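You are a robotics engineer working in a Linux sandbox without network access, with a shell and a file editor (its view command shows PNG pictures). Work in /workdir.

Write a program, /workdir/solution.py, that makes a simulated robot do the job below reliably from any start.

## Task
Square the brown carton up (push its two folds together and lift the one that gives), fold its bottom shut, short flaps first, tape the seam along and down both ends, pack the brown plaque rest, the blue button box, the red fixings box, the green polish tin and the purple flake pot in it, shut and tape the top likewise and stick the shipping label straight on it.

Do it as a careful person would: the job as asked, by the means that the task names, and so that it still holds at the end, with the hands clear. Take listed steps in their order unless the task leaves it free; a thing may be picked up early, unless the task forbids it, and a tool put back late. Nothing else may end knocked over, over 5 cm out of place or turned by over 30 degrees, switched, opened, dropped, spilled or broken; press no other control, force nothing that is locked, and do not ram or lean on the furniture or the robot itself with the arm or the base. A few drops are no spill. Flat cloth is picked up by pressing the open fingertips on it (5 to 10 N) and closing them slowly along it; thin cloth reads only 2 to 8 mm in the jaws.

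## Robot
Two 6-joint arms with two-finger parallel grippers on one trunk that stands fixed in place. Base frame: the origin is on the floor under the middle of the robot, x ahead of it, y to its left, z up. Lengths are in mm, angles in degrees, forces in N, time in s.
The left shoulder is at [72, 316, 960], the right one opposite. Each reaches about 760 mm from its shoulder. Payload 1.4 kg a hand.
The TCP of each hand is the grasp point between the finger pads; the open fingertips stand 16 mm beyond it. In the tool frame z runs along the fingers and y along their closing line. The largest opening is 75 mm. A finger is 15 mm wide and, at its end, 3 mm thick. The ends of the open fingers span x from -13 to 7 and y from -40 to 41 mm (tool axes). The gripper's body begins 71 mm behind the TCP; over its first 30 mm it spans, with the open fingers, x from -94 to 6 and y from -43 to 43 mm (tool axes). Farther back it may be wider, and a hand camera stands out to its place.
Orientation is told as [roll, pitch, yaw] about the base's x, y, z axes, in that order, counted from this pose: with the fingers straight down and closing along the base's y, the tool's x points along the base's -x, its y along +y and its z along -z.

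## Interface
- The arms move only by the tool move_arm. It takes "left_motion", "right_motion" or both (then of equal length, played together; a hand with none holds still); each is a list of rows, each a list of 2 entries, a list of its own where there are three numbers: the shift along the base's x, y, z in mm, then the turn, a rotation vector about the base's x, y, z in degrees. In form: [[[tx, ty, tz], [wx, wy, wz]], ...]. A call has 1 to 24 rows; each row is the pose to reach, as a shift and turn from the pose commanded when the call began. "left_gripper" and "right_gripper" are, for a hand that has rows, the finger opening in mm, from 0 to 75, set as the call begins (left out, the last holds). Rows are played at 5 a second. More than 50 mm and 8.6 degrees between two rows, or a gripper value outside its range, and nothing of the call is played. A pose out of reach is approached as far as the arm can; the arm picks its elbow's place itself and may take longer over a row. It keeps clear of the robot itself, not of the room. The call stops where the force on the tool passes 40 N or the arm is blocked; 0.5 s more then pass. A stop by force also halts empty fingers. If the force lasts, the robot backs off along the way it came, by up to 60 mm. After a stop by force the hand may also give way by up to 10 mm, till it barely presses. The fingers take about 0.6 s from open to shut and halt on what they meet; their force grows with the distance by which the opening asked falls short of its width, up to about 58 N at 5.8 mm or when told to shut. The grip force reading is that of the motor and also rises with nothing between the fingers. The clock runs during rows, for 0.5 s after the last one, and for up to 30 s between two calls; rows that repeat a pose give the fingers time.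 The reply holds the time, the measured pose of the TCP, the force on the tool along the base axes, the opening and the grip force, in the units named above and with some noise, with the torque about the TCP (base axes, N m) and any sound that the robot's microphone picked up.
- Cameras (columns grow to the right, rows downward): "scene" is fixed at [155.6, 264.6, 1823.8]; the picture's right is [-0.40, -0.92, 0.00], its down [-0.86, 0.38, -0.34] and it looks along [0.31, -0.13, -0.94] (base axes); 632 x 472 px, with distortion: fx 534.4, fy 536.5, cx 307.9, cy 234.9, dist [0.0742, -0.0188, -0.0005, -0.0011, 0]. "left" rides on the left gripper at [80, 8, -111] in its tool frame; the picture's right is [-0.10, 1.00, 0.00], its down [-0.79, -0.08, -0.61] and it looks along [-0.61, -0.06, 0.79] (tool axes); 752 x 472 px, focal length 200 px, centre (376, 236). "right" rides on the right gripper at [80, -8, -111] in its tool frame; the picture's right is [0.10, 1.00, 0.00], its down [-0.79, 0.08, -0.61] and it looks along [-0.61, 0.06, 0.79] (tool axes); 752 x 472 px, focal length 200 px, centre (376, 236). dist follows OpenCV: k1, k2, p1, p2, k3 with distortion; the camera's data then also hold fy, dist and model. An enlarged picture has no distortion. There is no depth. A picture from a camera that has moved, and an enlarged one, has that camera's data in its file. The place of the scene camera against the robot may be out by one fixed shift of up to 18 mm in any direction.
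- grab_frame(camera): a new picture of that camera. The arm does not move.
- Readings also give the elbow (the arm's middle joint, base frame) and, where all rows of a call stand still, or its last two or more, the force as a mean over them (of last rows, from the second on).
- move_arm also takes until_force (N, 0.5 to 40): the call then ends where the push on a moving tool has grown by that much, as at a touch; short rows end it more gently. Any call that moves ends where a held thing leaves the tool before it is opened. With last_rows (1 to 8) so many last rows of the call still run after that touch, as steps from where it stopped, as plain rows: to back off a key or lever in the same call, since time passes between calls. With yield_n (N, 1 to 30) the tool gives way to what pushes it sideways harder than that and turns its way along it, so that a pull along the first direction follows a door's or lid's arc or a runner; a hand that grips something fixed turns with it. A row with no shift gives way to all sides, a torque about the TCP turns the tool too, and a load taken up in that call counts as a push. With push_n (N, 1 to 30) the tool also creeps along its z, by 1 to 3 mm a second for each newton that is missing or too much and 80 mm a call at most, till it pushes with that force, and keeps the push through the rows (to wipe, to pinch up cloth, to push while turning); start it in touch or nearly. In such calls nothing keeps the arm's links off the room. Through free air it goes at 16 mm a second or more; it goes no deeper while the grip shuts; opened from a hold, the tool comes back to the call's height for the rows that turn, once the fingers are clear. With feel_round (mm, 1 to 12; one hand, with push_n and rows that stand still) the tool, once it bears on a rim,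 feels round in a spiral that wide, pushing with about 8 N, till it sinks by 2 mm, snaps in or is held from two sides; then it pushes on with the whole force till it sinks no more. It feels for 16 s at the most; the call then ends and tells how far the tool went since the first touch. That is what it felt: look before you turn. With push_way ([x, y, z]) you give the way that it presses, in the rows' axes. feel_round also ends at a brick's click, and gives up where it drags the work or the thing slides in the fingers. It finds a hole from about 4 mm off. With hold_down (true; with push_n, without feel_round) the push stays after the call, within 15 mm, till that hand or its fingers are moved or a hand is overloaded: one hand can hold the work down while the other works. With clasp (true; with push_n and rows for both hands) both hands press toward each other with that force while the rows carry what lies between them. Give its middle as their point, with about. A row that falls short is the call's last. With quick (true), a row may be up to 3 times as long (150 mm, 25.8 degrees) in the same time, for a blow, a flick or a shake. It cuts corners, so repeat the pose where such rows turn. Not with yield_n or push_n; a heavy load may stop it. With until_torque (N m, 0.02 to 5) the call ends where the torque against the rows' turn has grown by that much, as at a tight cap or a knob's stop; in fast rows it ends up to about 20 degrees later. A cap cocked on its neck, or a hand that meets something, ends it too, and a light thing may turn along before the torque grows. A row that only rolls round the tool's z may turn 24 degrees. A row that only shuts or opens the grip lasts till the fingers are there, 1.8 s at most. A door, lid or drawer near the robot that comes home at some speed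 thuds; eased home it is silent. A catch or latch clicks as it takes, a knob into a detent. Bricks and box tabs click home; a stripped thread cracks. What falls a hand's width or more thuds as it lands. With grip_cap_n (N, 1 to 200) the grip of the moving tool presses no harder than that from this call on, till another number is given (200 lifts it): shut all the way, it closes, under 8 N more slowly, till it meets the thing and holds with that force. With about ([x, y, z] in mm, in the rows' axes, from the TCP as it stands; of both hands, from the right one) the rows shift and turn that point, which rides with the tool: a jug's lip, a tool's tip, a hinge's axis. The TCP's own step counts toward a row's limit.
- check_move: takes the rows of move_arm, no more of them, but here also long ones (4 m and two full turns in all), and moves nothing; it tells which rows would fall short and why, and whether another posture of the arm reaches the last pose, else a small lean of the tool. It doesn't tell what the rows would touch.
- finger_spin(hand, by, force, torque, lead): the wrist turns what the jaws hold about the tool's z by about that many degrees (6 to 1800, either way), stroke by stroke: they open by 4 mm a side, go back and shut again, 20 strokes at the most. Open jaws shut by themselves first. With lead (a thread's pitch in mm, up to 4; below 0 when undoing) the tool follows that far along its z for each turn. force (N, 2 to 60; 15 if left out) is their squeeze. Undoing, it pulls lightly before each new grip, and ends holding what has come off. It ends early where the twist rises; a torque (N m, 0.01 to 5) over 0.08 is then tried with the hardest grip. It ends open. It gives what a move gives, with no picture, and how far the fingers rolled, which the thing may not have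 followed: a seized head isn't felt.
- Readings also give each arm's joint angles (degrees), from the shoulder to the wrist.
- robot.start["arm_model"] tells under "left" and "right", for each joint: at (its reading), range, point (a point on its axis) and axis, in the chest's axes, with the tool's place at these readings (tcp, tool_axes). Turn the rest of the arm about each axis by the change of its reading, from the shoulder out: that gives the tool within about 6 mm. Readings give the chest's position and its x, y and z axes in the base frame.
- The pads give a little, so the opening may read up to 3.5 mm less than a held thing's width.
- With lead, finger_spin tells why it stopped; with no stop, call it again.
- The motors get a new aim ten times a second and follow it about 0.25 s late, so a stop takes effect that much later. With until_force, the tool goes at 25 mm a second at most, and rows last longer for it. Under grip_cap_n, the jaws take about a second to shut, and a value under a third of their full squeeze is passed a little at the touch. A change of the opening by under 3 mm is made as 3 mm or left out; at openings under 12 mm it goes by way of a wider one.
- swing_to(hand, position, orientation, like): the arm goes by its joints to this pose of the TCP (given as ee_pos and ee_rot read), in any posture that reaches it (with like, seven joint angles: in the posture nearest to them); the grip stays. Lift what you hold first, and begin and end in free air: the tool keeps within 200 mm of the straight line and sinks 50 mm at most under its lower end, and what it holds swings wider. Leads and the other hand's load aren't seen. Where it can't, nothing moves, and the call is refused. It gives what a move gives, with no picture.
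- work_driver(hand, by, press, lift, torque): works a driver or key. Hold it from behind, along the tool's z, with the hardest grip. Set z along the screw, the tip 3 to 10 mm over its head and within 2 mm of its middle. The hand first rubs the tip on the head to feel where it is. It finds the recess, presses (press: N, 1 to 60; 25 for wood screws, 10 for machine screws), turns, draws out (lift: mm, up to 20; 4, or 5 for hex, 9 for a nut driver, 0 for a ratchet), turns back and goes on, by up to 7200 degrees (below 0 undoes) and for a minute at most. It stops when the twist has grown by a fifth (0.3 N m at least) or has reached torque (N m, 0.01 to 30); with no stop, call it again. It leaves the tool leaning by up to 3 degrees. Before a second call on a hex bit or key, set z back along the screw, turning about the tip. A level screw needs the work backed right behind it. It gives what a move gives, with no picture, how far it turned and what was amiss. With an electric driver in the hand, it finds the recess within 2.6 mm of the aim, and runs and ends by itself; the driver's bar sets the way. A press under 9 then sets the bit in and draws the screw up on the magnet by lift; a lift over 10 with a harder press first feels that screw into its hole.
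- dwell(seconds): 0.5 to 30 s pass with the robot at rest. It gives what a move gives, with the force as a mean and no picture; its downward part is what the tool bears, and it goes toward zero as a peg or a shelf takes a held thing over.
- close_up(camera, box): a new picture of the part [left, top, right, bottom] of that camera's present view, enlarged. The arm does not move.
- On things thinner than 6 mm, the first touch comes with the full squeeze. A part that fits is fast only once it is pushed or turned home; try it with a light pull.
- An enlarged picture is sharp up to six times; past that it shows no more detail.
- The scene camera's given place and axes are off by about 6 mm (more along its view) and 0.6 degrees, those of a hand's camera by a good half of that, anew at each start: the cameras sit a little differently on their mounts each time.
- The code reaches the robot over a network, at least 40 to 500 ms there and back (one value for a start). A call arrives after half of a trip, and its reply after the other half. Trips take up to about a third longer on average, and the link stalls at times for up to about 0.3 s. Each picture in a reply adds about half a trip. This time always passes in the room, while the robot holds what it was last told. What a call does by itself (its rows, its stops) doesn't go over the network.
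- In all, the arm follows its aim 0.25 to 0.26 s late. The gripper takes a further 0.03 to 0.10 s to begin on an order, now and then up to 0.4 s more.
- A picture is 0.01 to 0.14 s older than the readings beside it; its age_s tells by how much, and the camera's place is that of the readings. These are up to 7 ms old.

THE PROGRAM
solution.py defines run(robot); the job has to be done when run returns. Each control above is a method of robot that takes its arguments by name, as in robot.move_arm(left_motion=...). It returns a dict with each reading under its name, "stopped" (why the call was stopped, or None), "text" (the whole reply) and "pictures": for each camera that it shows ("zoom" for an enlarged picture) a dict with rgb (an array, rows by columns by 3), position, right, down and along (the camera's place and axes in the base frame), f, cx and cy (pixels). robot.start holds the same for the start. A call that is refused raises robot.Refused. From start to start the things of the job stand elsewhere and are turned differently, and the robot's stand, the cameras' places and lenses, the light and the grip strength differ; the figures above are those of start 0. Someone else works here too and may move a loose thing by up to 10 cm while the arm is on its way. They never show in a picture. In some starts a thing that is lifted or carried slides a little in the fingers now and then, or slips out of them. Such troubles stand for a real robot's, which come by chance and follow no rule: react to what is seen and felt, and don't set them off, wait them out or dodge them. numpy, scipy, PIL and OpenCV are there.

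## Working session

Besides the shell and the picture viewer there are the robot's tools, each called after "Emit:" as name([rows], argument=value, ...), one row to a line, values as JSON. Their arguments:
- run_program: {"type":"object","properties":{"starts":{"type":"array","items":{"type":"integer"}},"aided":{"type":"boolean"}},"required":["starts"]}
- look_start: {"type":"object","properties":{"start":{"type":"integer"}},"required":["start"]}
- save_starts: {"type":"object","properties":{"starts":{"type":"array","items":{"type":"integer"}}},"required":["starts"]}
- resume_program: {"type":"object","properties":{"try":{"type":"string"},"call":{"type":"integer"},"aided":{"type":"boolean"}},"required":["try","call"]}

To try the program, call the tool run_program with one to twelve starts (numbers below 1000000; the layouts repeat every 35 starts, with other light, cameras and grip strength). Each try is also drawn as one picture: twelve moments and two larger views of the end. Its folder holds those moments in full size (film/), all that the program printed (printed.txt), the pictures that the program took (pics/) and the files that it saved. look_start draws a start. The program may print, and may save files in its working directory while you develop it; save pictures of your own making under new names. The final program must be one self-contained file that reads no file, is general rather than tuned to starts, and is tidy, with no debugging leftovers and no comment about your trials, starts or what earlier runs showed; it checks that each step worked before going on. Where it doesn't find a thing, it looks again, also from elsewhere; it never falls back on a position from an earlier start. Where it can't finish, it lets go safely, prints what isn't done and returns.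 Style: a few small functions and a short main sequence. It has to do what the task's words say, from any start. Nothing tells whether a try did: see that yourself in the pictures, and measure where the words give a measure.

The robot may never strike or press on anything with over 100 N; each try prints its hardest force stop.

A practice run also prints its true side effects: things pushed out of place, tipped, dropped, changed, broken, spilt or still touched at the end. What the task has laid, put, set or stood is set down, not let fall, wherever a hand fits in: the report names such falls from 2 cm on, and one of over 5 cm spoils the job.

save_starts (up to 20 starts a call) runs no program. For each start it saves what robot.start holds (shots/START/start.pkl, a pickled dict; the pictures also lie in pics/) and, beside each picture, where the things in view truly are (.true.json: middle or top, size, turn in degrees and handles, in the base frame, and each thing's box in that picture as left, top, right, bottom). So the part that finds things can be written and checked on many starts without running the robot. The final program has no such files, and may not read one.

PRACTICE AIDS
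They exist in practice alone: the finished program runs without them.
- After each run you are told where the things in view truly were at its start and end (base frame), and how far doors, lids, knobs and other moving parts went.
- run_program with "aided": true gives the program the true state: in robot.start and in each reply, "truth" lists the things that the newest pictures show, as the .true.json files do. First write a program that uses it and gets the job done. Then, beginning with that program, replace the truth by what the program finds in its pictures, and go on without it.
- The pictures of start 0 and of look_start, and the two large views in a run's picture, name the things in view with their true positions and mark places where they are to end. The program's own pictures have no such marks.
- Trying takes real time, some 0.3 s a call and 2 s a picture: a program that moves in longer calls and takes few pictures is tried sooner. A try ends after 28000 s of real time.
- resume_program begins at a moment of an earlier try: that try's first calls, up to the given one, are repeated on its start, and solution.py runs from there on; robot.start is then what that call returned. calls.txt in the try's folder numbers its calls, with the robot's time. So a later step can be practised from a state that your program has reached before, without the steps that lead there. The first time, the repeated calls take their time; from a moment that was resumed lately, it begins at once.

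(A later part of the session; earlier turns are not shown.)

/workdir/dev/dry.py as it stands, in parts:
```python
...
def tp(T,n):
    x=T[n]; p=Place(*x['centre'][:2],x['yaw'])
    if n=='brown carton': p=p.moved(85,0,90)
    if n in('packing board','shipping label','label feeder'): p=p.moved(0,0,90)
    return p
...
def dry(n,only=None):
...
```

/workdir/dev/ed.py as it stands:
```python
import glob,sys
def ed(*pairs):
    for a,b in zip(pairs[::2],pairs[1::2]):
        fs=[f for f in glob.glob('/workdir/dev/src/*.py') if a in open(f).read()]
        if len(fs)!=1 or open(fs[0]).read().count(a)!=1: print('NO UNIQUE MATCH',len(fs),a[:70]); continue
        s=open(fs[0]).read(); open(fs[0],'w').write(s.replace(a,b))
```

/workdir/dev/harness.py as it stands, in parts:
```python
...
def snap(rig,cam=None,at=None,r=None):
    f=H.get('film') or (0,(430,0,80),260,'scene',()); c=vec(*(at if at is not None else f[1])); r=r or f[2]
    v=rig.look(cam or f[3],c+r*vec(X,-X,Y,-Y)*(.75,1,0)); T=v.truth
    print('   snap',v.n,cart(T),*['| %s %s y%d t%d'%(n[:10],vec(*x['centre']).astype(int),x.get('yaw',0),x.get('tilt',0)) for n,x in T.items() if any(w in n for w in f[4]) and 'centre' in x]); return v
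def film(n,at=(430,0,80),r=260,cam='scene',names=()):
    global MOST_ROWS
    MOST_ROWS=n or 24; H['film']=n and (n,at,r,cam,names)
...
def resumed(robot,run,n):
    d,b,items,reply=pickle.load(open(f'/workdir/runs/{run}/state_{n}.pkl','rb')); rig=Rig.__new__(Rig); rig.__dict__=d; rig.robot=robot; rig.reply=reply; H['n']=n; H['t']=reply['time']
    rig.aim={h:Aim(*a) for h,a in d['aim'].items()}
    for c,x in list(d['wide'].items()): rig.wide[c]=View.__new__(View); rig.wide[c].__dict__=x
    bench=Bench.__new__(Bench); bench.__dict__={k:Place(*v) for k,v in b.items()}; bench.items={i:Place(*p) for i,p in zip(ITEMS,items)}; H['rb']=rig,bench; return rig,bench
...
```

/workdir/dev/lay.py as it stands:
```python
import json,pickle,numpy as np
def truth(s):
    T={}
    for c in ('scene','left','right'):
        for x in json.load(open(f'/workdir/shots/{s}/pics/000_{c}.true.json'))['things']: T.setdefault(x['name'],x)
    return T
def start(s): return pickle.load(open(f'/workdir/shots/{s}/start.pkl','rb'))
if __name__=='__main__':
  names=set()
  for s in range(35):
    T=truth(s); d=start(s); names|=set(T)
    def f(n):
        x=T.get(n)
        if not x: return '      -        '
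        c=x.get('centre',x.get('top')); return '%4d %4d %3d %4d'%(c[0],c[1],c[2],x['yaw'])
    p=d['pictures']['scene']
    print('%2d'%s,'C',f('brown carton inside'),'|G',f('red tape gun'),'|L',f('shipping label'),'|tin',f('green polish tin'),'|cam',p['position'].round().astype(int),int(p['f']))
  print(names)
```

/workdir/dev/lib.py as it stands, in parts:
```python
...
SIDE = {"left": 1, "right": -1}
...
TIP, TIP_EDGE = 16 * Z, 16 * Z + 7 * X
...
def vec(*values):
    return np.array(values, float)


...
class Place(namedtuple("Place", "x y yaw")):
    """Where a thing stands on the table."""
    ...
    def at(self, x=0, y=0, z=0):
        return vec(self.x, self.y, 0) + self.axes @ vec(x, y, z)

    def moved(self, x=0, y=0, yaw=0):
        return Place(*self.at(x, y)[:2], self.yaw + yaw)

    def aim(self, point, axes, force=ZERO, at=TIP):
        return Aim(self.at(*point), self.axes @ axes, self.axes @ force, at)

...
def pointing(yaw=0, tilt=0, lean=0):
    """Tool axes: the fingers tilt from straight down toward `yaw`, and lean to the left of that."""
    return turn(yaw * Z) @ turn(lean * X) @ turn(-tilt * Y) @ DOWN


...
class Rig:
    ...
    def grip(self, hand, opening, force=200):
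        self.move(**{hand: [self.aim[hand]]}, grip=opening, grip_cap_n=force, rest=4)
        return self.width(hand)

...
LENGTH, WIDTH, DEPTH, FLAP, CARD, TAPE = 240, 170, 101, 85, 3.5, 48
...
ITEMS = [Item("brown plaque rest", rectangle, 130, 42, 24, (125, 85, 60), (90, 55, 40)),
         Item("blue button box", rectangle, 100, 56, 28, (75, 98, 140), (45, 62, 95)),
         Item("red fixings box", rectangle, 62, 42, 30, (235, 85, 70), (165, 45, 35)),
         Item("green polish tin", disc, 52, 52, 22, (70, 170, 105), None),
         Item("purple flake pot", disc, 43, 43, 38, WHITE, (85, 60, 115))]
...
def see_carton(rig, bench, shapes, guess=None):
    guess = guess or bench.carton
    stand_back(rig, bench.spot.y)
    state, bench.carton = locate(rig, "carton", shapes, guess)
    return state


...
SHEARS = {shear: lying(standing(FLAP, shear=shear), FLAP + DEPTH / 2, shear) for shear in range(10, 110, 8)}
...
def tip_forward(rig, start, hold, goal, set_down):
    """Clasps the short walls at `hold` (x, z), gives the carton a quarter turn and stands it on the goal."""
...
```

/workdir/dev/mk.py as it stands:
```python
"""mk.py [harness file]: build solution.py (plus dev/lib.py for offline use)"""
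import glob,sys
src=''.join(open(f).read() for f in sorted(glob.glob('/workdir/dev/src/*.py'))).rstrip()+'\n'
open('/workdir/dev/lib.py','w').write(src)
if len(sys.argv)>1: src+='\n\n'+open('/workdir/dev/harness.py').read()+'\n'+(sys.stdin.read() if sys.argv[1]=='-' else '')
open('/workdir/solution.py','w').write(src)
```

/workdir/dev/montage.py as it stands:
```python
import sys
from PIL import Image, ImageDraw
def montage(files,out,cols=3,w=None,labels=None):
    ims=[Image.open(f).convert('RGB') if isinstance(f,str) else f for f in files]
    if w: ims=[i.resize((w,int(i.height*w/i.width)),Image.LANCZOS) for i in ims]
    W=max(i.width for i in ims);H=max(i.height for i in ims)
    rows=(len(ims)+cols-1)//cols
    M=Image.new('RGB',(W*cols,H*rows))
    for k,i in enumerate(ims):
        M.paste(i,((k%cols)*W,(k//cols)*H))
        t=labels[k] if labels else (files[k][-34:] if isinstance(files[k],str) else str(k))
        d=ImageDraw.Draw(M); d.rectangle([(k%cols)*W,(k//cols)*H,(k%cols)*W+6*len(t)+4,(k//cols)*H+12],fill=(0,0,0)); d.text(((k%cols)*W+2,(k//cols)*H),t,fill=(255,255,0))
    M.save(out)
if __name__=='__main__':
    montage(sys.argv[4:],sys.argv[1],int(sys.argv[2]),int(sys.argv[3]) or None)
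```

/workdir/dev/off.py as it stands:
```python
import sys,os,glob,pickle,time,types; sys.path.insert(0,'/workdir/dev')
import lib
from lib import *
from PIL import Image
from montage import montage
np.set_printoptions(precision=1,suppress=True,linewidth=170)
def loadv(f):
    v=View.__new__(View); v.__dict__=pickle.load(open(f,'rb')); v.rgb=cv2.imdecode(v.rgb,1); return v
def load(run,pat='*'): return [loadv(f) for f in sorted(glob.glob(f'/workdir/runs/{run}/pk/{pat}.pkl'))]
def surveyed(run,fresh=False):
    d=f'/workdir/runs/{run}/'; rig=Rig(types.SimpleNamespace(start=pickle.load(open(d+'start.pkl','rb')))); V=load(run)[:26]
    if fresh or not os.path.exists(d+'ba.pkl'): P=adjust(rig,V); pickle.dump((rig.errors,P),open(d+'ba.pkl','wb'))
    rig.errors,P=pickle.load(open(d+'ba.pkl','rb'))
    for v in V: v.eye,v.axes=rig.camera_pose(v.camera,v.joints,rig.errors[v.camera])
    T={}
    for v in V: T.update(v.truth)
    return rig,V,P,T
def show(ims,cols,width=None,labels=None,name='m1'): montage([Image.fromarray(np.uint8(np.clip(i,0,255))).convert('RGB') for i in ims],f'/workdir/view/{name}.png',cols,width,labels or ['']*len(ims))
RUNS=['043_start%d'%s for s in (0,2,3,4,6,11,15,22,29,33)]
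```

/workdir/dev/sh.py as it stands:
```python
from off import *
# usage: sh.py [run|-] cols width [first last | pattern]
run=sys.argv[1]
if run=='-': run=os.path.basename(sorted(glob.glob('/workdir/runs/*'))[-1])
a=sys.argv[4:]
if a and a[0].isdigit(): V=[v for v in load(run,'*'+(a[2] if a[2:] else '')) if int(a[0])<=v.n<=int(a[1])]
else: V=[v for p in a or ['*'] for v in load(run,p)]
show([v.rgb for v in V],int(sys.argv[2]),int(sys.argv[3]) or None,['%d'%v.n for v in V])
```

```bash
cd /workdir/dev; grep -hE 'tip_forward:84[679]' ../runs/059_start{4,9,15,33}/log.txt | cut -c7-130; python mk.py - <<'E'
def main(robot):
    rig,bench=resumed(robot,'059_start11',77)
    _b=Rig.both; k=[0]
    def both(s,*a,**kw):
        _b(s,*a,**kw); k[0]+=1
        if k[0]==1: film(4,(490,0,100),260)
    Rig.both=both
    tip_forward(rig, bench.carton, vec(0,143), bench.turning, vec(55,136))
E
```

```text
72 t176 tip_forward:846 l [418 135 143] e[ 4 -2  0] F[-1 10  4] w44 r [ 410 -109  142] e[ 4  1 -1] F[ -2 -10   3] w44
73 t180 tip_forward:847 l [468 183 162] e[-2 -3 -4] F[-5 10 -1] w44 r [468 -58 155] e[ -2   3 -11] F[ -3 -11   0] w44
74 t182 tip_forward:849 l [468 183 136] e[-2 -3  0] F[-4  9  4] w44 r [464 -59 133] e[-6  2 -3] F[-4 -9  1] w44
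168 t426 tip_forward:846 l [407 185 146] e[ 5 -2  1] F[1 9 4] w44 r [406 -59 143] e[ 5  1 -2] F[  0 -10   1] w44
169 t430 tip_forward:847 l [394 184 171] e[ 4 -2 -2] F[-2 10  1] w44 r [390 -60 164] e[-1  1 -9] F[ -4 -11   0] w44
170 t433 tip_forward:849 l [423 185 101] e[-2 -1 -2] F[-2  8  1] w44 r [422 -58 106] e[-3  3  3] F[-4 -9  2] w44
178 t452 tip_forward:846 l [383 186 142] e[ 4 -2 -1] F[ 0 11  4] w44 r [387 -59 140] e[ 4  1 -3] F[  1 -10   1] w44
179 t456 tip_forward:847 l [436 183 168] e[ 2 -3 -3] F[-1 10  0] w44 r [432 -59 160] e[ -1   2 -10] F[ -4 -10   0] w44
180 t459 tip_forward:849 l [469 184  95] e[-1 -2 -1] F[-2  8  1] w44 r [468 -59  97] e[-2  2  1] F[ -2 -10   2] w44
72 t167 tip_forward:846 l [422 114 142] e[ 4 -3 -1] F[ 0 10  2] w44 r [ 414 -127  143] e[5 3 0] F[-1 -9  2] w44
73 t171 tip_forward:847 l [470 119 164] e[ 0 -4 -2] F[-4 10  0] w44 r [ 469 -120  161] e[-1  4 -5] F[ -4 -10   0] w44
74 t173 tip_forward:849 l [467 120 133] e[-3 -3 -3] F[-4  6  1] w44 r [ 466 -121  134] e[-4  3 -2] F[-1 -8  1] w44
160 t387 tip_forward:846 l [402 120 145] e[ 3 -2  0] F[0 9 4] w44 r [ 411 -122  145] e[3 3 0] F[  1 -10   3] w44
161 t391 tip_forward:847 l [390 122 167] e[ 0 -2 -7] F[-3  9 -1] w44 r [ 391 -120  173] e[ 0  4 -1] F[-2 -9  0] w44
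162 t394 tip_forward:849 l [421 121 103] e[-4 -2  0] F[-2  8  2] w44 r [ 423 -121  105] e[-2  3  2] F[-2 -8  2] w44
170 t412 tip_forward:846 l [378 123 144] e[ 4 -1  1] F[1 8 4] w44 r [ 379 -120  144] e[3 2 1] F[ -2 -10   1] w44
171 t415 tip_forward:847 l [435 120 169] e[ 2 -3 -2] F[-2  9 -1] w44 r [ 432 -120  168] e[-2  4 -2] F[-4 -9  1] w44
172 t418 tip_forward:849 l [470 121  95] e[ 0 -3 -1] F[-3  7  0] w44 r [ 467 -120  100] e[-3  4  4] F[-4 -7  2] w44
72 t166 tip_forward:846 l [424 114 143] e[ 4 -2  0] F[ 0 10  1] w44 r [ 419 -128  142] e[ 5  3 -1] F[ -1 -10   0] w44
73 t170 tip_forward:847 l [468 119 163] e[-2 -5 -3] F[-5 12  0] w44 r [ 469 -121  161] e[-1  3 -5] F[ -2 -12  -1] w44
74 t172 tip_forward:849 l [466 121 133] e[-4 -3 -3] F[ 1 10 -1] w44 r [ 467 -121  133] e[-3  2 -3] F[ 2 -9  1] w44
167 t401 tip_forward:846 l [406 120 142] e[ 4 -2 -3] F[-1 14  5] w44 r [ 409 -121  145] e[5 3 0] F[ -1 -14   4] w44
168 t405 tip_forward:847 l [389 122 170] e[-2 -2 -4] F[-2 10  0] w44 r [ 391 -122  168] e[ 0  2 -5] F[ -2 -10   0] w44
169 t408 tip_forward:849 l [422 122 104] e[-3 -2  1] F[-2  9  2] w44 r [ 423 -121  103] e[-2  3  0] F[-2 -7  1] w44
177 t426 tip_forward:846 l [377 123 142] e[ 3 -1 -1] F[0 8 1] w44 r [ 379 -121  142] e[ 3  2 -1] F[-1 -9  0] w44
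178 t429 tip_forward:847 l [434 121 167] e[ 1 -3 -3] F[-4 11 -1] w44 r [ 432 -120  166] e[-2  4 -4] F[ -4 -11   0] w44
179 t432 tip_forward:849 l [467 121  93] e[-3 -2 -3] F[-3  8  0] w44 r [ 467 -120   97] e[-3  4  1] F[ 0 -9  2] w44
72 t165 tip_forward:846 l [418 166 143] e[ 5 -2  0] F[-1 12  2] w44 r [414 -77 141] e[ 4  2 -2] F[ -2 -12   3] w44
73 t169 tip_forward:847 l [467 217 161] e[-3 -3 -5] F[-3 10  0] w44 r [471 -25 154] e[  1   2 -12] F[ -3 -11  -1] w44
74 t171 tip_forward:849 l [467 218 133] e[-3 -2 -3] F[-4  8  3] w44 r [465 -25 133] e[-5  1 -3] F[ -3 -10   2] w44
168 t400 tip_forward:846 l [409 220 144] e[ 4 -2 -1] F[ 2 12  2] w44 r [403 -23 141] e[ 4  1 -4] F[ -2 -12   2] w44
169 t404 tip_forward:847 l [394 218 171] e[ 3 -2 -2] F[-3 10  0] w44 r [393 -26 161] e[  2   1 -12] F[ -3 -10   0] w44
170 t407 tip_forward:849 l [425 219 101] e[ 0 -1 -2] F[-2  9  1] w44 r [421 -24 104] e[-4  3  1] F[-3 -8  2] w44
178 t425 tip_forward:846 l [388 219 144] e[ 3 -2  1] F[ 1 14  3] w44 r [387 -24 140] e[ 4  2 -3] F[ -2 -15   3] w44
179 t429 tip_forward:847 l [440 218 169] e[ 6 -2 -1] F[-1 10  0] w44 r [432 -24 160] e[ -1   3 -10] F[ -4 -11   0] w44
180 t432 tip_forward:849 l [472 220  91] e[ 2 -1 -5] F[ 0  8 -1] w44 r [466 -22 101] e[-4  5  5] F[-4 -9  3] w44
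```

Emit:
resume_program(try="059_start11", call=77, aided=true)

```text
start 11: the program ran to its end; ended at 161 s after 25 calls; force stops 0; side effects: none; picture: runs/064_start11/film.png
truly, at the start (base frame, mm): brown carton middle [527.0, 63.0, 742.0], turned -93.0 degrees; brown plaque rest middle [567.0, 569.0, 767.0], turned 13.0 degrees; brown carton inside top [483.0, 66.0, 828.0], turned -93.0 degrees; blue button box middle [576.0, 324.0, 769.0], turned 13.0 degrees; red fixings box middle [640.0, 426.0, 770.0], turned 13.0 degrees; green polish tin middle [545.0, 487.0, 766.0], turned 13.0 degrees; purple flake pot middle [537.0, 406.0, 774.0], turned 13.0 degrees; shipping label middle [566.0, -460.0, 830.0], turned -87.0 degrees; label feeder middle [592.0, -458.0, 792.0], turned -87.0 degrees; brown carton right bottom flap middle [427.0, -137.0, 745.0], turned to -0.0 degrees (shut 90.0, open 0.0); packing board middle [607.0, -385.0, 747.0], turned -87.0 degrees; brown carton back bottom flap middle [425.0, -101.0, 752.0], turned to 0.0 degrees (shut 90.0, open 0.0); red tape gun middle [601.0, -300.0, 784.0], turned 3.0 degrees; brown carton back wall middle [518.0, -106.0, 752.0], turned to 178.0 degrees (shut 90.0, open 0.0)
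truly, at the end (base frame, mm): brown carton middle [556.0, 25.0, 742.0], turned -90.0 degrees; brown plaque rest middle [567.0, 569.0, 767.0], turned 13.0 degrees; brown carton inside top [511.0, 25.0, 828.0], turned -90.0 degrees; blue button box middle [576.0, 324.0, 769.0], turned 13.0 degrees; red fixings box middle [640.0, 426.0, 770.0], turned 13.0 degrees; green polish tin middle [545.0, 487.0, 766.0], turned 13.0 degrees; purple flake pot middle [537.0, 406.0, 774.0], turned 13.0 degrees; shipping label middle [566.0, -460.0, 830.0], turned -87.0 degrees; brown carton right wall middle [556.0, -96.0, 829.0], turned to 90.7 degrees (shut 90.0, open 0.0); brown carton left wall middle [556.0, 148.0, 829.0], turned to 90.7 degrees (shut 90.0, open 0.0); brown carton right bottom flap middle [466.0, -96.0, 829.0], turned to 0.0 degrees (shut 90.0, open 0.0); brown carton left bottom flap middle [466.0, 147.0, 829.0], turned to -0.0 degrees (shut 90.0, open 0.0); brown carton right top flap middle [646.0, -96.0, 829.0], turned to 0.1 degrees (shut 90.0, open 0.0); brown carton left top flap middle [646.0, 147.0, 829.0], turned to 1.0 degrees (shut 90.0, open 0.0); brown carton back wall middle [556.0, 27.0, 915.0], turned to 89.3 degrees (shut 90.0, open 0.0); brown carton back bottom flap middle [462.0, 27.0, 915.0], turned to 0.1 degrees (shut 90.0, open 0.0)
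truly, parts that move: brown carton right bottom flap turns from 90 (shut) to 0 (open) degrees: -0 at the start, -0 to -0 on the way, 0 at the end; brown carton back bottom flap turns from 90 (shut) to 0 (open) degrees: 0 at the start, 0 to 0.1 on the way, 0.1 at the end; brown carton back wall turns from 90 (shut) to 0 (open) degrees: 178 at the start, 45 to 178 on the way, 89.3 at the end; brown carton left bottom flap turns from 90 (shut) to 0 (open) degrees: 0 at the start, 0 to 0 on the way, -0 at the end; brown carton front bottom flap turns from 90 (shut) to 0 (open) degrees: 0 at the start, 0 to 0.1 on the way, 0.1 at the end; brown carton left wall turns from 90 (shut) to 0 (open) degrees: 2 at the start, 2 to 135 on the way, 90.7 at the end; brown carton back top flap turns from 90 (shut) to 0 (open) degrees: 0 at the start, 0 to 0.1 on the way, 0.1 at the end; brown carton left top flap turns from 90 (shut) to 0 (open) degrees: 0 at the start, 0 to 3.2 on the way, 1 at the end
```

```bash
cd /workdir; ./L | cut -c1-150; cd dev; python sh.py - 4 400
```

```text
## 064_start11
    . 78 t144 tip_forward:845 l [497 131 142] e[-7 -1 -9] F[0 0 1] w44 r [ 496 -153  142] e[-6  2 -9] F[ 1 -1  2] w44
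    . 79 t145 tip_forward:846 l [506 105 144] e[ 2 -7  1] F[-2  9  1] w44 r [ 505 -128  144] e[2 6 1] F[-2 -9  3] w44
   snap 80  true [504 -14 828] yaw -90 tilt 0 lt1
    . 81 t146 tip_forward:846 l [506 105 144] e[ 3 -7  1] F[-2  8  2] w44 r [ 504 -128  143] e[2 6 0] F[-2 -8  2] w44
   snap 82  true [504 -14 828] yaw -90 tilt 0 lt1
    . 83 t148 tip_forward:847 l [505 134 193] e[-46 -20  27] F[ 1  7 -2] w44 r [ 495 -100  197] e[-56  -7  31] F[-1 -8 -2] w44
   snap 84  true [487  13 878] yaw -92 tilt 10 lt1 rw90
    . 85 t150 tip_forward:847 l [530 148 203] e[-21  -6  37] F[-3  9 -1] w44 r [527 -85 207] e[-24   8  41] F[-4 -8  0] w44
   snap 86  true [522  27 884] yaw -91 tilt 10 lt1 rw90
    . 87 t151 tip_forward:847 l [553 147 194] e[ 2 -7 28] F[-5  9  0] w44 r [552 -85 195] e[ 1  8 29] F[-5 -9  1] w44
   snap 88  true [529  28 875] yaw -90 tilt 27 lt1 rw90
    . 89 t153 tip_forward:847 l [548 147 171] e[-3 -7  5] F[-6  8 -1] w44 r [551 -85 175] e[0 8 9] F[-4 -9  0] w44
   snap 90  true [540  27 858] yaw -89 tilt 15 lt1 rw91
    . 91 t154 tip_forward:847 l [545 147 162] e[-6 -7 -4] F[ 2 12  0] w44 r [547 -86 165] e[-4  7 -1] F[ -6 -12   0] w44
   snap 92  true [541  26 852] yaw -89 tilt 12 lt1 rw91
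    . 93 t155 tip_forward:849 l [549 148 134] e[-1 -6 -2] F[-4  6  0] w44 r [547 -87 136] e[-3  6  0] F[-6 -7  2] w44
   snap 94  true [556  26 829] yaw -90 tilt 0 lt1
    . 95 t157 tip_forward:849 l [550 149 134] e[-1 -5 -2] F[-7  5 -1] w44 r [547 -87 136] e[-3  6  0] F[-6 -6  2] w44
   snap 96  true [556  26 829] yaw -90 tilt 0 lt1
    . 97 t158 tip_forward:850 l [550 159 143] e[-1 -4 -3] F[-1  1 -2] w44 r [551 -99 144] e[ 0  4 -2] F[-2  0 -1] w44
   snap 98  true [556  26 828] yaw -90 tilt 0 lt1
    . 99 t160 tip_forward:850 l [549 163 145] e[-2 -1 -1] F[ 1  0 -1] w44 r [ 551 -102  145] e[ 0  1 -1] F[ 0 -1 -2] w44
   snap 100  true [556  26 828] yaw -90 tilt 0 lt1
    . 101 t161 tip_forward:851 l [550 211 209] e[ 0  2 -7] F[ 4  1 -1] w44 r [ 552 -150  210] e[ 1 -2 -6] F[ 4  0 -1] w44
   snap 102  true [556  26 828] yaw -90 tilt 0 lt1
== 102 t161 real 136 end
13:19:15
```

View /workdir/view/m1.png

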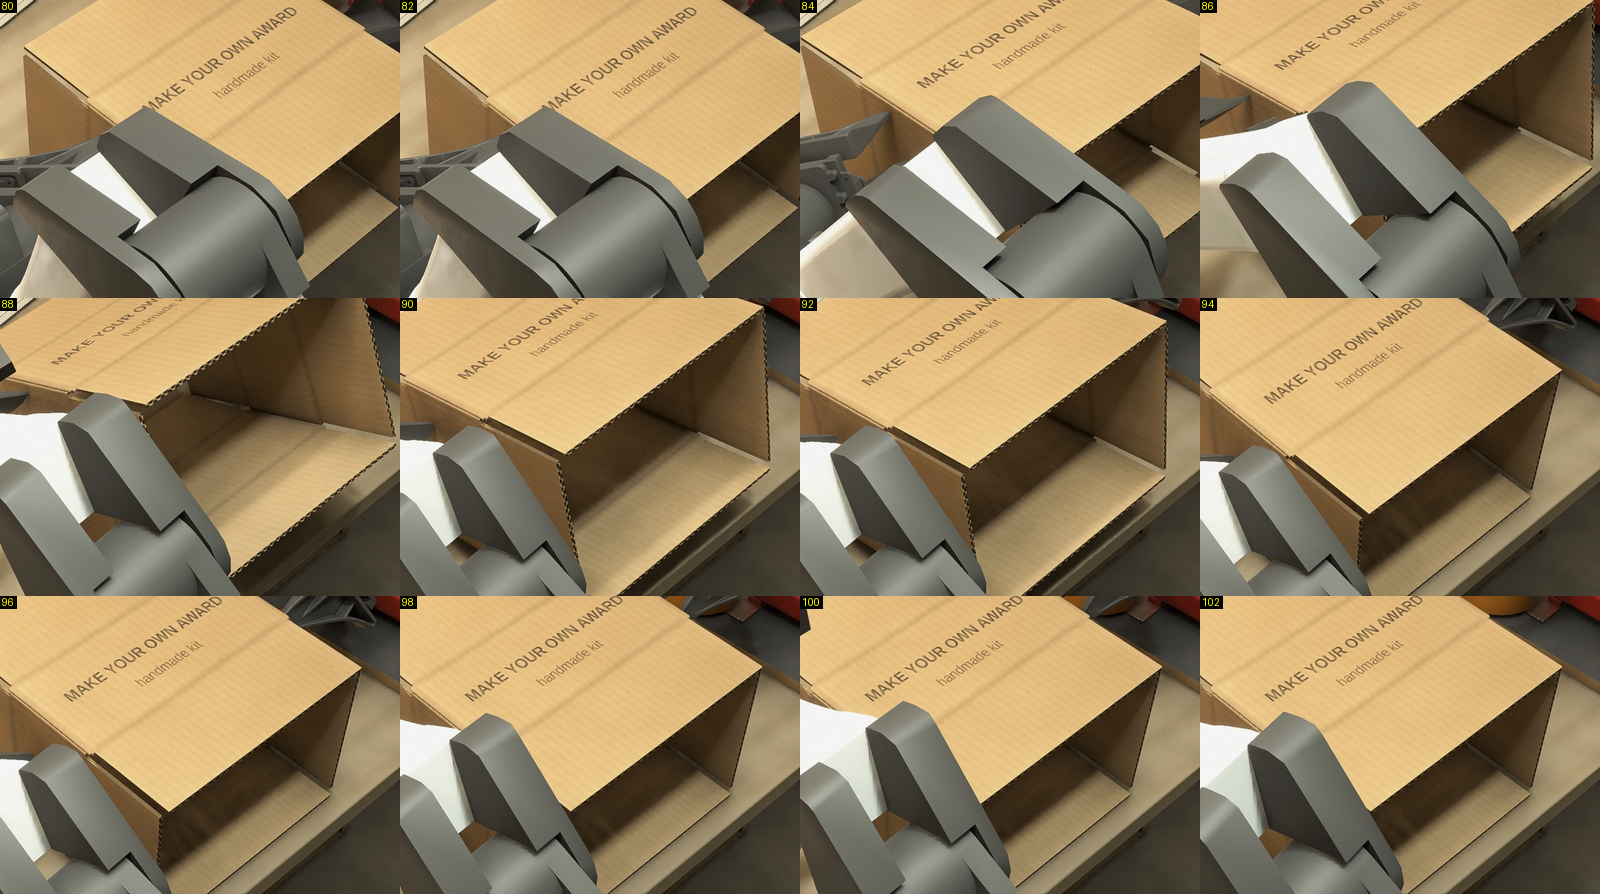

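```bash
cd /workdir/dev; python dry.py turn1 upright; python - <<'E'
from ed import ed
ed('''    rig.both(clasp, [(start, hold + (0, 60), -50, 0, 60, 40), (start, hold + (0, 8), -68, 0, 20, 40)], grip=44)
''','''    rig.grip("left", 56)
    rig.grip("right", 0)
    rig.both(clasp, [(start, (hold[0], 205), -50, 0, 60, 40), (start, hold + (0, 8), -68, 0, 20, 40)])
''','(0, 143), (55, 136))','(0, 115), (27, 136))','(-41, 143), (55, 96))','(-39, 115), (27, 94))','(-15, 145), (10, 103)','(-15, 143), (8, 103)')
E
python mk.py;  python dry.py turn1 upright
```

```text
turn1      | gap(9): 11#16r:roll 11#13r:roll 11#31r:roll 11#25r:roll | lean(23): -12#11l -8#27l -6#33l -6#6r
upright    | gap(25): 1#28r:roll 2#23r:roll 3#4r:roll 4#30r:roll | lean(35): -25#11l -22#27l -21#8l -21#6l
turn1      | gap(15): -11#16r:roll -11#31r:roll -11#25r:roll -11#30r:roll | lean(6): -8#11l -5#27l -4#33l -3#10l
upright    | gap(21): -2#15r:roll 0#13r:roll 0#30r:roll 0#33r:roll | lean(35): -25#11l -22#27l -21#8l -21#6l
```

```bash
cd /workdir/dev; python dry.py 16 turn1 upright | grep -v 'lean -[0-9][0-9]'; python dry.py 15 turn1 upright| grep -v 'lean -[0-9][0-9]'; python dry.py 14 turn1 upright| grep -v 'lean -[0-9][0-9]'
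```

```text
16 turn1 r [ 415. -123.  115.] q [ -1.  44. 141. -72.  29.  89.] lean 0 gap -11 r:roll pt10
16 turn1 r [ 415. -123.  115.] q [ -1.  44. 141. -72.  29.  89.] lean 0 gap -11 r:roll pt10
16 turn1 r [ 415. -123.  155.] q [ -1.  33. 142. -63.  29.  89.] lean 0 gap 8 r:roll pt10
16 upright r [478. -62. 120.] q [ 12.  65.  44.  73.  36. -10.] lean -9 gap 53 l:plate pt21
16 upright r [478. -62. 120.] q [ 12.  65.  44.  73.  36. -10.] lean -9 gap 53 l:plate pt21
16 upright r [478. -62. 120.] q [ 12.  65.  44.  73.  36. -10.] lean -9 gap 53 l:plate pt21
16 upright l [484. 103. 120.] q [  7.  65.  44.  78.  35. -12.] lean -9 gap 43 r:plate pt19
16 upright r [376. -85. 115.] q [  7.  43. 149. -83.  36.  93.] lean -1 gap 2 r:roll pt11
16 upright r [376. -85. 115.] q [  7.  43. 149. -83.  36.  93.] lean 0 gap 2 r:roll pt11
16 upright r [442. -85.  94.] q [  6.  42. 103.  30.  39. 100.] lean 0 gap 8 r:roll pt10
16 upright r [442. -85.  94.] q [  6.  42. 103.  30.  39. 100.] lean 0 gap 8 r:roll pt10
16 upright r [442. -95. 104.] q [  9.  36.  99.  42.  55. 100.] lean 0 gap 9 r:roll pt2
15 turn1 r [ 415. -124.  115.] q [ -1.  44. 141. -72.  29.  89.] lean 0 gap 4 r:roll pt11
15 upright r [478. -63. 120.] q [ 12.  65.  44.  74.  36. -10.] lean -9 gap 53 l:plate pt21
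15 upright r [478. -63. 120.] q [ 12.  65.  44.  74.  36. -10.] lean -9 gap 53 l:plate pt21
15 upright r [478. -63. 120.] q [ 12.  65.  44.  74.  36. -10.] lean -9 gap 53 l:plate pt21
15 upright l [484. 103. 120.] q [  7.  65.  44.  78.  35. -12.] lean -9 gap 43 r:plate pt19
15 upright r [ 376. -124.  115.] q [ -1.  43. 150. -80.  28.  89.] lean 0 gap -2 r:roll pt11
15 upright r [ 376. -124.  115.] q [ -1.  43. 150. -80.  28.  89.] lean 0 gap -1 r:roll pt11
15 upright r [ 442. -124.   94.] q [  0.  44. 101.  38.  39.  91.] lean 0 gap 8 r:roll pt10
15 upright r [ 442. -124.   94.] q [  0.  44. 101.  38.  39.  91.] lean 0 gap 8 r:roll pt10
14 turn1 r [ 415. -218.  115.] q [-18.  39. 133. -36.  14.  63.] lean 0 gap -11 r:roll pt10
14 turn1 r [ 415. -218.  115.] q [-18.  39. 133. -36.  14.  63.] lean 0 gap -11 r:roll pt10
14 turn1 r [ 415. -218.  155.] q [-18.  30. 134. -27.  14.  63.] lean 0 gap 8 r:roll pt10
14 upright r [ 475. -166.  120.] q [  0.  63.  48.  83.  38. -23.] lean -6 gap 73 l:plate pt21
14 upright l [484.   8. 120.] q [17. 66. 44. 62. 35.  6.] lean -9 gap 43 r:plate pt19
```

```bash
cd /workdir/dev; python - <<'E'
from ed import ed
ed('rig.grip("left", 56)','rig.grip("left", 52)','(0, 115), (27, 136))','(0, 138), (50, 136))','(-39, 115), (27, 94))','(-40, 138), (50, 95))')
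E
python mk.py - <<'E'
def main(robot):
    rig,bench=resumed(robot,'059_start11',77)
    def clasp(hand, place, point, pitch, force=7, away=0, spread=60):
        s = SIDE[hand]
        return place.aim((point[0], s * (LENGTH / 2 + CARD + away), point[1]), pointing(90 * s, -spread, s * pitch), -s * force * Y, TIP_EDGE)
    hold=vec(0,138); start=bench.carton
    for wl,wr,F in ((52,0,7),(0,52,7),(52,0,4),(52,0,11),(44,44,11)):
        print('TEST',wl,wr,F)
        rig.grip('left',wl); rig.grip('right',wr)
        rig.both(clasp, [(start, hold + (0, 60), -50, 0, 60, 40), (start, hold + (0, 8), -68, 0, 20, 40)])
        rig.both(clasp, [(start, hold, -68, 0), (start, hold, -68,F)], step=15, rest=2)
        for st in ([(start, hold + (0, 40), -68,F), (start, (0, 205), -53,F), (start, (20, 205), -23,F)],[(start,(30,205),0,F)],[(start,(40,190),22,F)]):
            rig.both(clasp,st,step=25,rest=2); snap(rig,at=(490,0,100))
        rig.both(clasp,[(start,(30,205),0,F),(start, (0, 205), -53,F),(start, hold + (0, 40), -68,F),(start,hold,-68,F)],step=20)
        rig.both(clasp,[(start,hold,-68,0),(start, hold + (0, 8), -68, 0, 20, 40),(start, hold + (0, 60), -50, 0, 60, 40)])
        see_carton(rig,bench,{0:SHEARS[90]}); start=bench.carton
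E
```

```text
(no output)
```

Emit:
resume_program(try="059_start11", call=77, aided=true)

```text
start 11: the program ran to its end; ended at 285 s after 80 calls; force stops 0; side effects: none; picture: runs/065_start11/film.png
truly, at the start (base frame, mm): brown carton middle [527.0, 63.0, 742.0], turned -93.0 degrees; brown plaque rest middle [567.0, 569.0, 767.0], turned 13.0 degrees; brown carton inside top [483.0, 66.0, 828.0], turned -93.0 degrees; blue button box middle [576.0, 324.0, 769.0], turned 13.0 degrees; red fixings box middle [640.0, 426.0, 770.0], turned 13.0 degrees; green polish tin middle [545.0, 487.0, 766.0], turned 13.0 degrees; purple flake pot middle [537.0, 406.0, 774.0], turned 13.0 degrees; shipping label middle [566.0, -460.0, 830.0], turned -87.0 degrees; label feeder middle [592.0, -458.0, 792.0], turned -87.0 degrees; brown carton right bottom flap middle [427.0, -137.0, 745.0], turned to -0.0 degrees (shut 90.0, open 0.0); packing board middle [607.0, -385.0, 747.0], turned -87.0 degrees; brown carton back bottom flap middle [425.0, -101.0, 752.0], turned to 0.0 degrees (shut 90.0, open 0.0); red tape gun middle [601.0, -300.0, 784.0], turned 3.0 degrees; brown carton back wall middle [518.0, -106.0, 752.0], turned to 178.0 degrees (shut 90.0, open 0.0)
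truly, at the end (base frame, mm): brown carton middle [486.0, -14.0, 742.0], turned -89.0 degrees; brown plaque rest middle [567.0, 569.0, 767.0], turned 13.0 degrees; blue button box middle [576.0, 324.0, 769.0], turned 13.0 degrees; red fixings box middle [640.0, 426.0, 770.0], turned 13.0 degrees; green polish tin middle [545.0, 487.0, 766.0], turned 13.0 degrees; purple flake pot middle [537.0, 406.0, 774.0], turned 13.0 degrees; shipping label middle [566.0, -460.0, 830.0], turned -87.0 degrees; brown carton right bottom flap middle [397.0, -137.0, 828.0], turned to 0.0 degrees (shut 90.0, open 0.0); brown carton back bottom flap middle [392.0, -15.0, 915.0], turned to 0.1 degrees (shut 90.0, open 0.0); brown carton left bottom flap middle [394.0, 107.0, 829.0], turned to -0.0 degrees (shut 90.0, open 0.0); brown carton right wall middle [487.0, -136.0, 829.0], turned to 89.6 degrees (shut 90.0, open 0.0); brown carton left wall middle [484.0, 108.0, 829.0], turned to 89.6 degrees (shut 90.0, open 0.0); brown carton back wall middle [486.0, -14.0, 915.0], turned to 90.4 degrees (shut 90.0, open 0.0); brown carton right top flap middle [577.0, -135.0, 828.0], turned to -0.0 degrees (shut 90.0, open 0.0); brown carton left top flap middle [574.0, 108.0, 829.0], turned to 1.1 degrees (shut 90.0, open 0.0); brown carton back top flap middle [579.0, -13.0, 915.0], turned to 0.1 degrees (shut 90.0, open 0.0)
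truly, parts that move: brown carton right bottom flap turns from 90 (shut) to 0 (open) degrees: -0 at the start, -0 to -0 on the way, 0 at the end; brown carton back bottom flap turns from 90 (shut) to 0 (open) degrees: 0 at the start, 0 to 0.1 on the way, 0.1 at the end; brown carton back wall turns from 90 (shut) to 0 (open) degrees: 178 at the start, 87.6 to 178 on the way, 90.4 at the end; brown carton left bottom flap turns from 90 (shut) to 0 (open) degrees: -0 at the start, -0 to -0 on the way, -0 at the end; brown carton right wall turns from 90 (shut) to 0 (open) degrees: 90.7 at the start, 86 to 92.4 on the way, 89.6 at the end; brown carton left wall turns from 90 (shut) to 0 (open) degrees: 90.7 at the start, 86 to 92.4 on the way, 89.6 at the end; brown carton right top flap turns from 90 (shut) to 0 (open) degrees: -0 at the start, -0 to -0 on the way, -0 at the end; brown carton left top flap turns from 90 (shut) to 0 (open) degrees: 1.2 at the start, 1.1 to 1.2 on the way, 1.1 at the end
```

```bash
cd /workdir; ./L 'TEST|snap|SEE|NOTE|EXC|main:127[57]'| cut -c1-150
```

```text
## 065_start11
TEST 52 0 7
    . 78 t141 main:1275 l [330 269 369] e[ 0 -1 -1] F[1 1 1] w52
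    . 79 t143 main:1275 r [ 330 -272  368] e[ 0 -2 -2] F[2 0 1] w0
    . 81 t150 main:1277 l [505 105 140] e[ 1 -7  2] F[-1  8  4] w52 r [ 505 -128  139] e[2 6 1] F[-2 -9  3] w0
   snap 83  true [482 -13 909] yaw -90 tilt 45 lt1 rw88
   snap 85  true [481 -13 926] yaw -90 tilt 68 lt1 rw88
   snap 87  true [487 -16 925] yaw -90 tilt 87 lt1 rw92
SEE 93 t167 carton 0 [500.2  -9.    0.7] off [-2.9  2.3  0.9] s0.71 cpu2 true [499 -14 828] yaw -89 tilt 0 lt1 rw89
TEST 0 52 7
    . 94 t171 main:1275 l [332 268 370] e[ 2 -2  0] F[0 0 0] w0
    . 95 t173 main:1275 r [ 332 -269  370] e[2 1 0] F[0 0 0] w52
    . 97 t180 main:1277 l [500 108 140] e[ 1 -7  2] F[-2  8  2] w0 r [ 504 -126  139] e[3 7 1] F[-1 -9  4] w52
   snap 99  true [478 -13 910] yaw -90 tilt 45 lt1 rw90
   snap 101  true [477 -13 928] yaw -89 tilt 67 lt1 rw90
   snap 103  true [483  -8 927] yaw -89 tilt 86 lt1 rw86
SEE 109 t197 carton 0 [494.5  -9.6   0.2] off [-5.7 -0.6 -0.4] s0.77 cpu1 true [493 -12 828] yaw -90 tilt 0 lt1 rw90
TEST 52 0 4
    . 110 t200 main:1275 l [331 268 370] e[ 1 -2  0] F[ 0  0 -1] w52
    . 111 t202 main:1275 r [ 332 -268  371] e[2 2 1] F[ 0  0 -1] w0
    . 113 t209 main:1277 l [494 109 139] e[ 0 -5  1] F[-2  2  2] w52 r [ 497 -128  140] e[2 6 2] F[-2 -2  2] w0
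   snap 115  true [474 -12 911] yaw -91 tilt 45 lt1 rw89
   snap 117  true [473 -12 926] yaw -90 tilt 66 lt1 rw89
   snap 119  true [480 -14 919] yaw -90 tilt 76 lt1 rw92
SEE 125 t226 carton 0 [492.9  -9.   -0.4] off [-1.7  0.6 -0.7] s0.81 cpu1 true [491 -12 828] yaw -91 tilt 0 lt1 rw90
TEST 52 0 11
    . 126 t230 main:1275 l [331 268 370] e[ 1 -2  0] F[1 0 0] w52
    . 127 t231 main:1275 r [ 333 -268  371] e[3 2 1] F[1 0 0] w0
    . 129 t238 main:1277 l [496 106 139] e[ 3 -8  1] F[ 0 14  0] w52 r [ 494 -123  140] e[2 9 2] F[ -2 -16   2] w0
   snap 131  true [471 -11 909] yaw -91 tilt 45 lt1 rw89
   snap 133  true [469 -10 926] yaw -91 tilt 68 lt1 rw89
   snap 135  true [476 -13 927] yaw -91 tilt 88 lt1 rw92
SEE 141 t255 carton 0 [490.  -11.3  -0.4] off [-2.9 -2.3  0. ] s0.77 cpu1 true [488 -12 828] yaw -90 tilt 0 lt1 rw89
TEST 44 44 11
    . 142 t258 main:1275 l [330 268 371] e[ 0 -2  1] F[ 1 -1 -1] w44
    . 143 t260 main:1275 r [ 332 -269  370] e[2 1 0] F[0 0 0] w44
    . 145 t267 main:1277 l [493 104 140] e[ 2 -8  2] F[-2 16  4] w44 r [ 492 -126  140] e[3 8 2] F[ -2 -15   3] w44
   snap 147  true [467 -13 911] yaw -90 tilt 46 lt1 rw89
   snap 149  true [466 -14 927] yaw -90 tilt 68 lt1 rw89
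   snap 151  true [471 -13 926] yaw -91 tilt 86 lt1 rw89
SEE 157 t284 carton 0 [488.9 -10.1   0.9] off [-1.1  1.2  1.4] s0.62 cpu1 true [486 -14 828] yaw -89 tilt 0 lt1 rw89
13:24:25
```

```bash
cd /workdir/dev; cat > g11.py <<'E'
from off import *
import lay
sys.argv=sys.argv[:1]
import dry
for n in range(35):
    T=lay.truth(n); I=[dry.tp(T,i.name) for i in ITEMS]; lab=dry.tp(T,'shipping label'); board=lab.moved(45,72); gun=lab.moved(43,157)
    ob=dry.tp(T,'order board') if 'order board' in T else Place(*np.mean([p[:2] for p in I],0),I[0].yaw).moved(12,-5)
    c=dry.tp(T,'brown carton') if 'brown carton' in T else Place(0,0,0)
    ed={11:395,6:359,27:355,8:345}.get(n,300); x=max(ed+100,415)
    G=np.array([(a,b) for a in range(100,800,5) for b in range(-500,500,2)],float)
    def inside(p,l,w):
        d=(np.c_[G,0*G[:,0]]-p.at())@p.axes; return G[(abs(d[:,0])<l/2)&(abs(d[:,1])<w/2)]
    O=inside(ob,200,320); B=inside(board,340,280); It=np.concatenate([inside(p,i.length,i.width) for p,i in zip(I,ITEMS)])
    def lo(P,a,b): Q=P[(P[:,0]>x+a)&(P[:,0]<x+b)]; return Q[:,1].min() if len(Q) else 999
    edge=max(board.at(-170,140)[1],board.at(170,140)[1],gun.at(39,10)[1]+52); fold=edge+245+205
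    r=(lo(O,-140,140)-fold,lo(O,-15,30)-fold,lo(It,-15,60)-fold)
    if min(r)<70: print(n,'start',vec(*c).round(),'edge %d (at x: %d) roll'%(edge,-lo(B*(1,-1),-15,30)),gun.at(39,10)[:2].round(),'room carton %d finger %d items %d'%r,'oboard x %d..%d yaw %d'%(O[:,0].min(),O[:,0].max(),ob.yaw),'pb near %d'%B[:,0].min())
E
python g11.py
```

```text
1 start [ 517. -100.    3.] edge -309 (at x: -314) roll [ 546. -361.] room carton 59 finger 99 items 111 oboard x 380..675 yaw -20 pb near 340
2 start [357. -44. -17.] edge -303 (at x: -316) roll [ 394. -360.] room carton 43 finger 49 items 139 oboard x 275..590 yaw -26 pb near 180
3 start [365. -40. -10.] edge -293 (at x: -302) roll [ 393. -345.] room carton 61 finger 63 items 73 oboard x 390..590 yaw 179 pb near 190
4 start [0. 0. 0.] edge -192 (at x: -204) roll [ 532. -244.] room carton 66 finger 741 items 152 oboard x 445..765 yaw -91 pb near 325
7 start [0. 0. 0.] edge -186 (at x: -206) roll [ 478. -245.] room carton 0 finger 30 items 40 oboard x 335..700 yaw 134 pb near 270
8 start [508.  11.  17.] edge -218 (at x: -226) roll [ 599. -270.] room carton 24 finger 767 items 52 oboard x 485..700 yaw -5 pb near 395
11 start [523. -22.  -3.] edge -236 (at x: -252) roll [ 639. -289.] room carton 48 finger 68 items 72 oboard x 470..715 yaw 13 pb near 435
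12 start [427. -60.   0.] edge -298 (at x: -306) roll [ 489. -350.] room carton 20 finger 146 items 128 oboard x 425..790 yaw 131 pb near 285
13 start [385. -76.  -1.] edge -274 (at x: -284) roll [ 485. -327.] room carton -17 finger -15 items 28 oboard x 375..700 yaw 93 pb near 280
14 start [ 377. -110.    0.] edge -314 (at x: -328) roll [ 446. -374.] room carton -27 finger -15 items -9 oboard x 345..580 yaw 172 pb near 235
15 start [314. -29.   0.] edge -260 (at x: -268) roll [ 373. -313.] room carton 56 finger 58 items 144 oboard x 350..680 yaw -86 pb near 170
16 start [414. -10.  -4.] edge -219 (at x: -228) roll [ 429. -271.] room carton -14 finger 129 items 127 oboard x 360..700 yaw 34 pb near 220
17 start [0. 0. 0.] edge -248 (at x: -254) roll [ 540. -305.] room carton 36 finger 36 items 82 oboard x 415..750 yaw 97 pb near 325
18 start [422.  41. -13.] edge -184 (at x: -192) roll [ 493. -241.] room carton 10 finger 10 items 22 oboard x 415..635 yaw -174 pb near 275
19 start [357. -73.   9.] edge -303 (at x: -310) roll [ 431. -355.] room carton 13 finger 13 items 41 oboard x 260..595 yaw 33 pb near 225
20 start [410. -28. -20.] edge -257 (at x: -266) roll [ 498. -317.] room carton 25 finger 37 items 71 oboard x 310..665 yaw -75 pb near 280
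21 start [421.  33.  10.] edge -202 (at x: -212) roll [ 488. -262.] room carton 8 finger 72 items 50 oboard x 370..740 yaw 128 pb near 270
22 start [488.  19.   6.] edge -192 (at x: -200) roll [ 487. -249.] room carton 4 finger 64 items 104 oboard x 270..640 yaw -121 pb near 270
23 start [477. -10.   0.] edge -218 (at x: -224) roll [ 531. -270.] room carton 28 finger 168 items 224 oboard x 390..740 yaw 38 pb near 320
26 start [436.  44.   0.] edge -181 (at x: -192) roll [ 542. -234.] room carton 63 finger 117 items 151 oboard x 380..750 yaw 64 pb near 335
28 start [495. -28.  -2.] edge -251 (at x: -262) roll [ 525. -303.] room carton 69 finger 800 items 800 oboard x 450..785 yaw 147 pb near 320
30 start [0. 0. 0.] edge -192 (at x: -200) roll [ 478. -244.] room carton 52 finger 162 items 160 oboard x 365..725 yaw -135 pb near 270
31 start [342.  -2.  -3.] edge -207 (at x: -216) roll [ 434. -259.] room carton -8 finger 77 items 95 oboard x 310..665 yaw 41 pb near 230
32 start [477.  40.   0.] edge -198 (at x: -206) roll [ 539. -250.] room carton 30 finger 168 items 166 oboard x 390..695 yaw 34 pb near 335
33 start [377.  66.  24.] edge -160 (at x: -170) roll [ 424. -215.] room carton 30 finger 38 items 114 oboard x 280..640 yaw -54 pb near 215
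34 start [0. 0. 0.] edge -182 (at x: -202) roll [ 527. -238.] room carton -13 finger -13 items 28 oboard x 315..685 yaw 124 pb near 320
```

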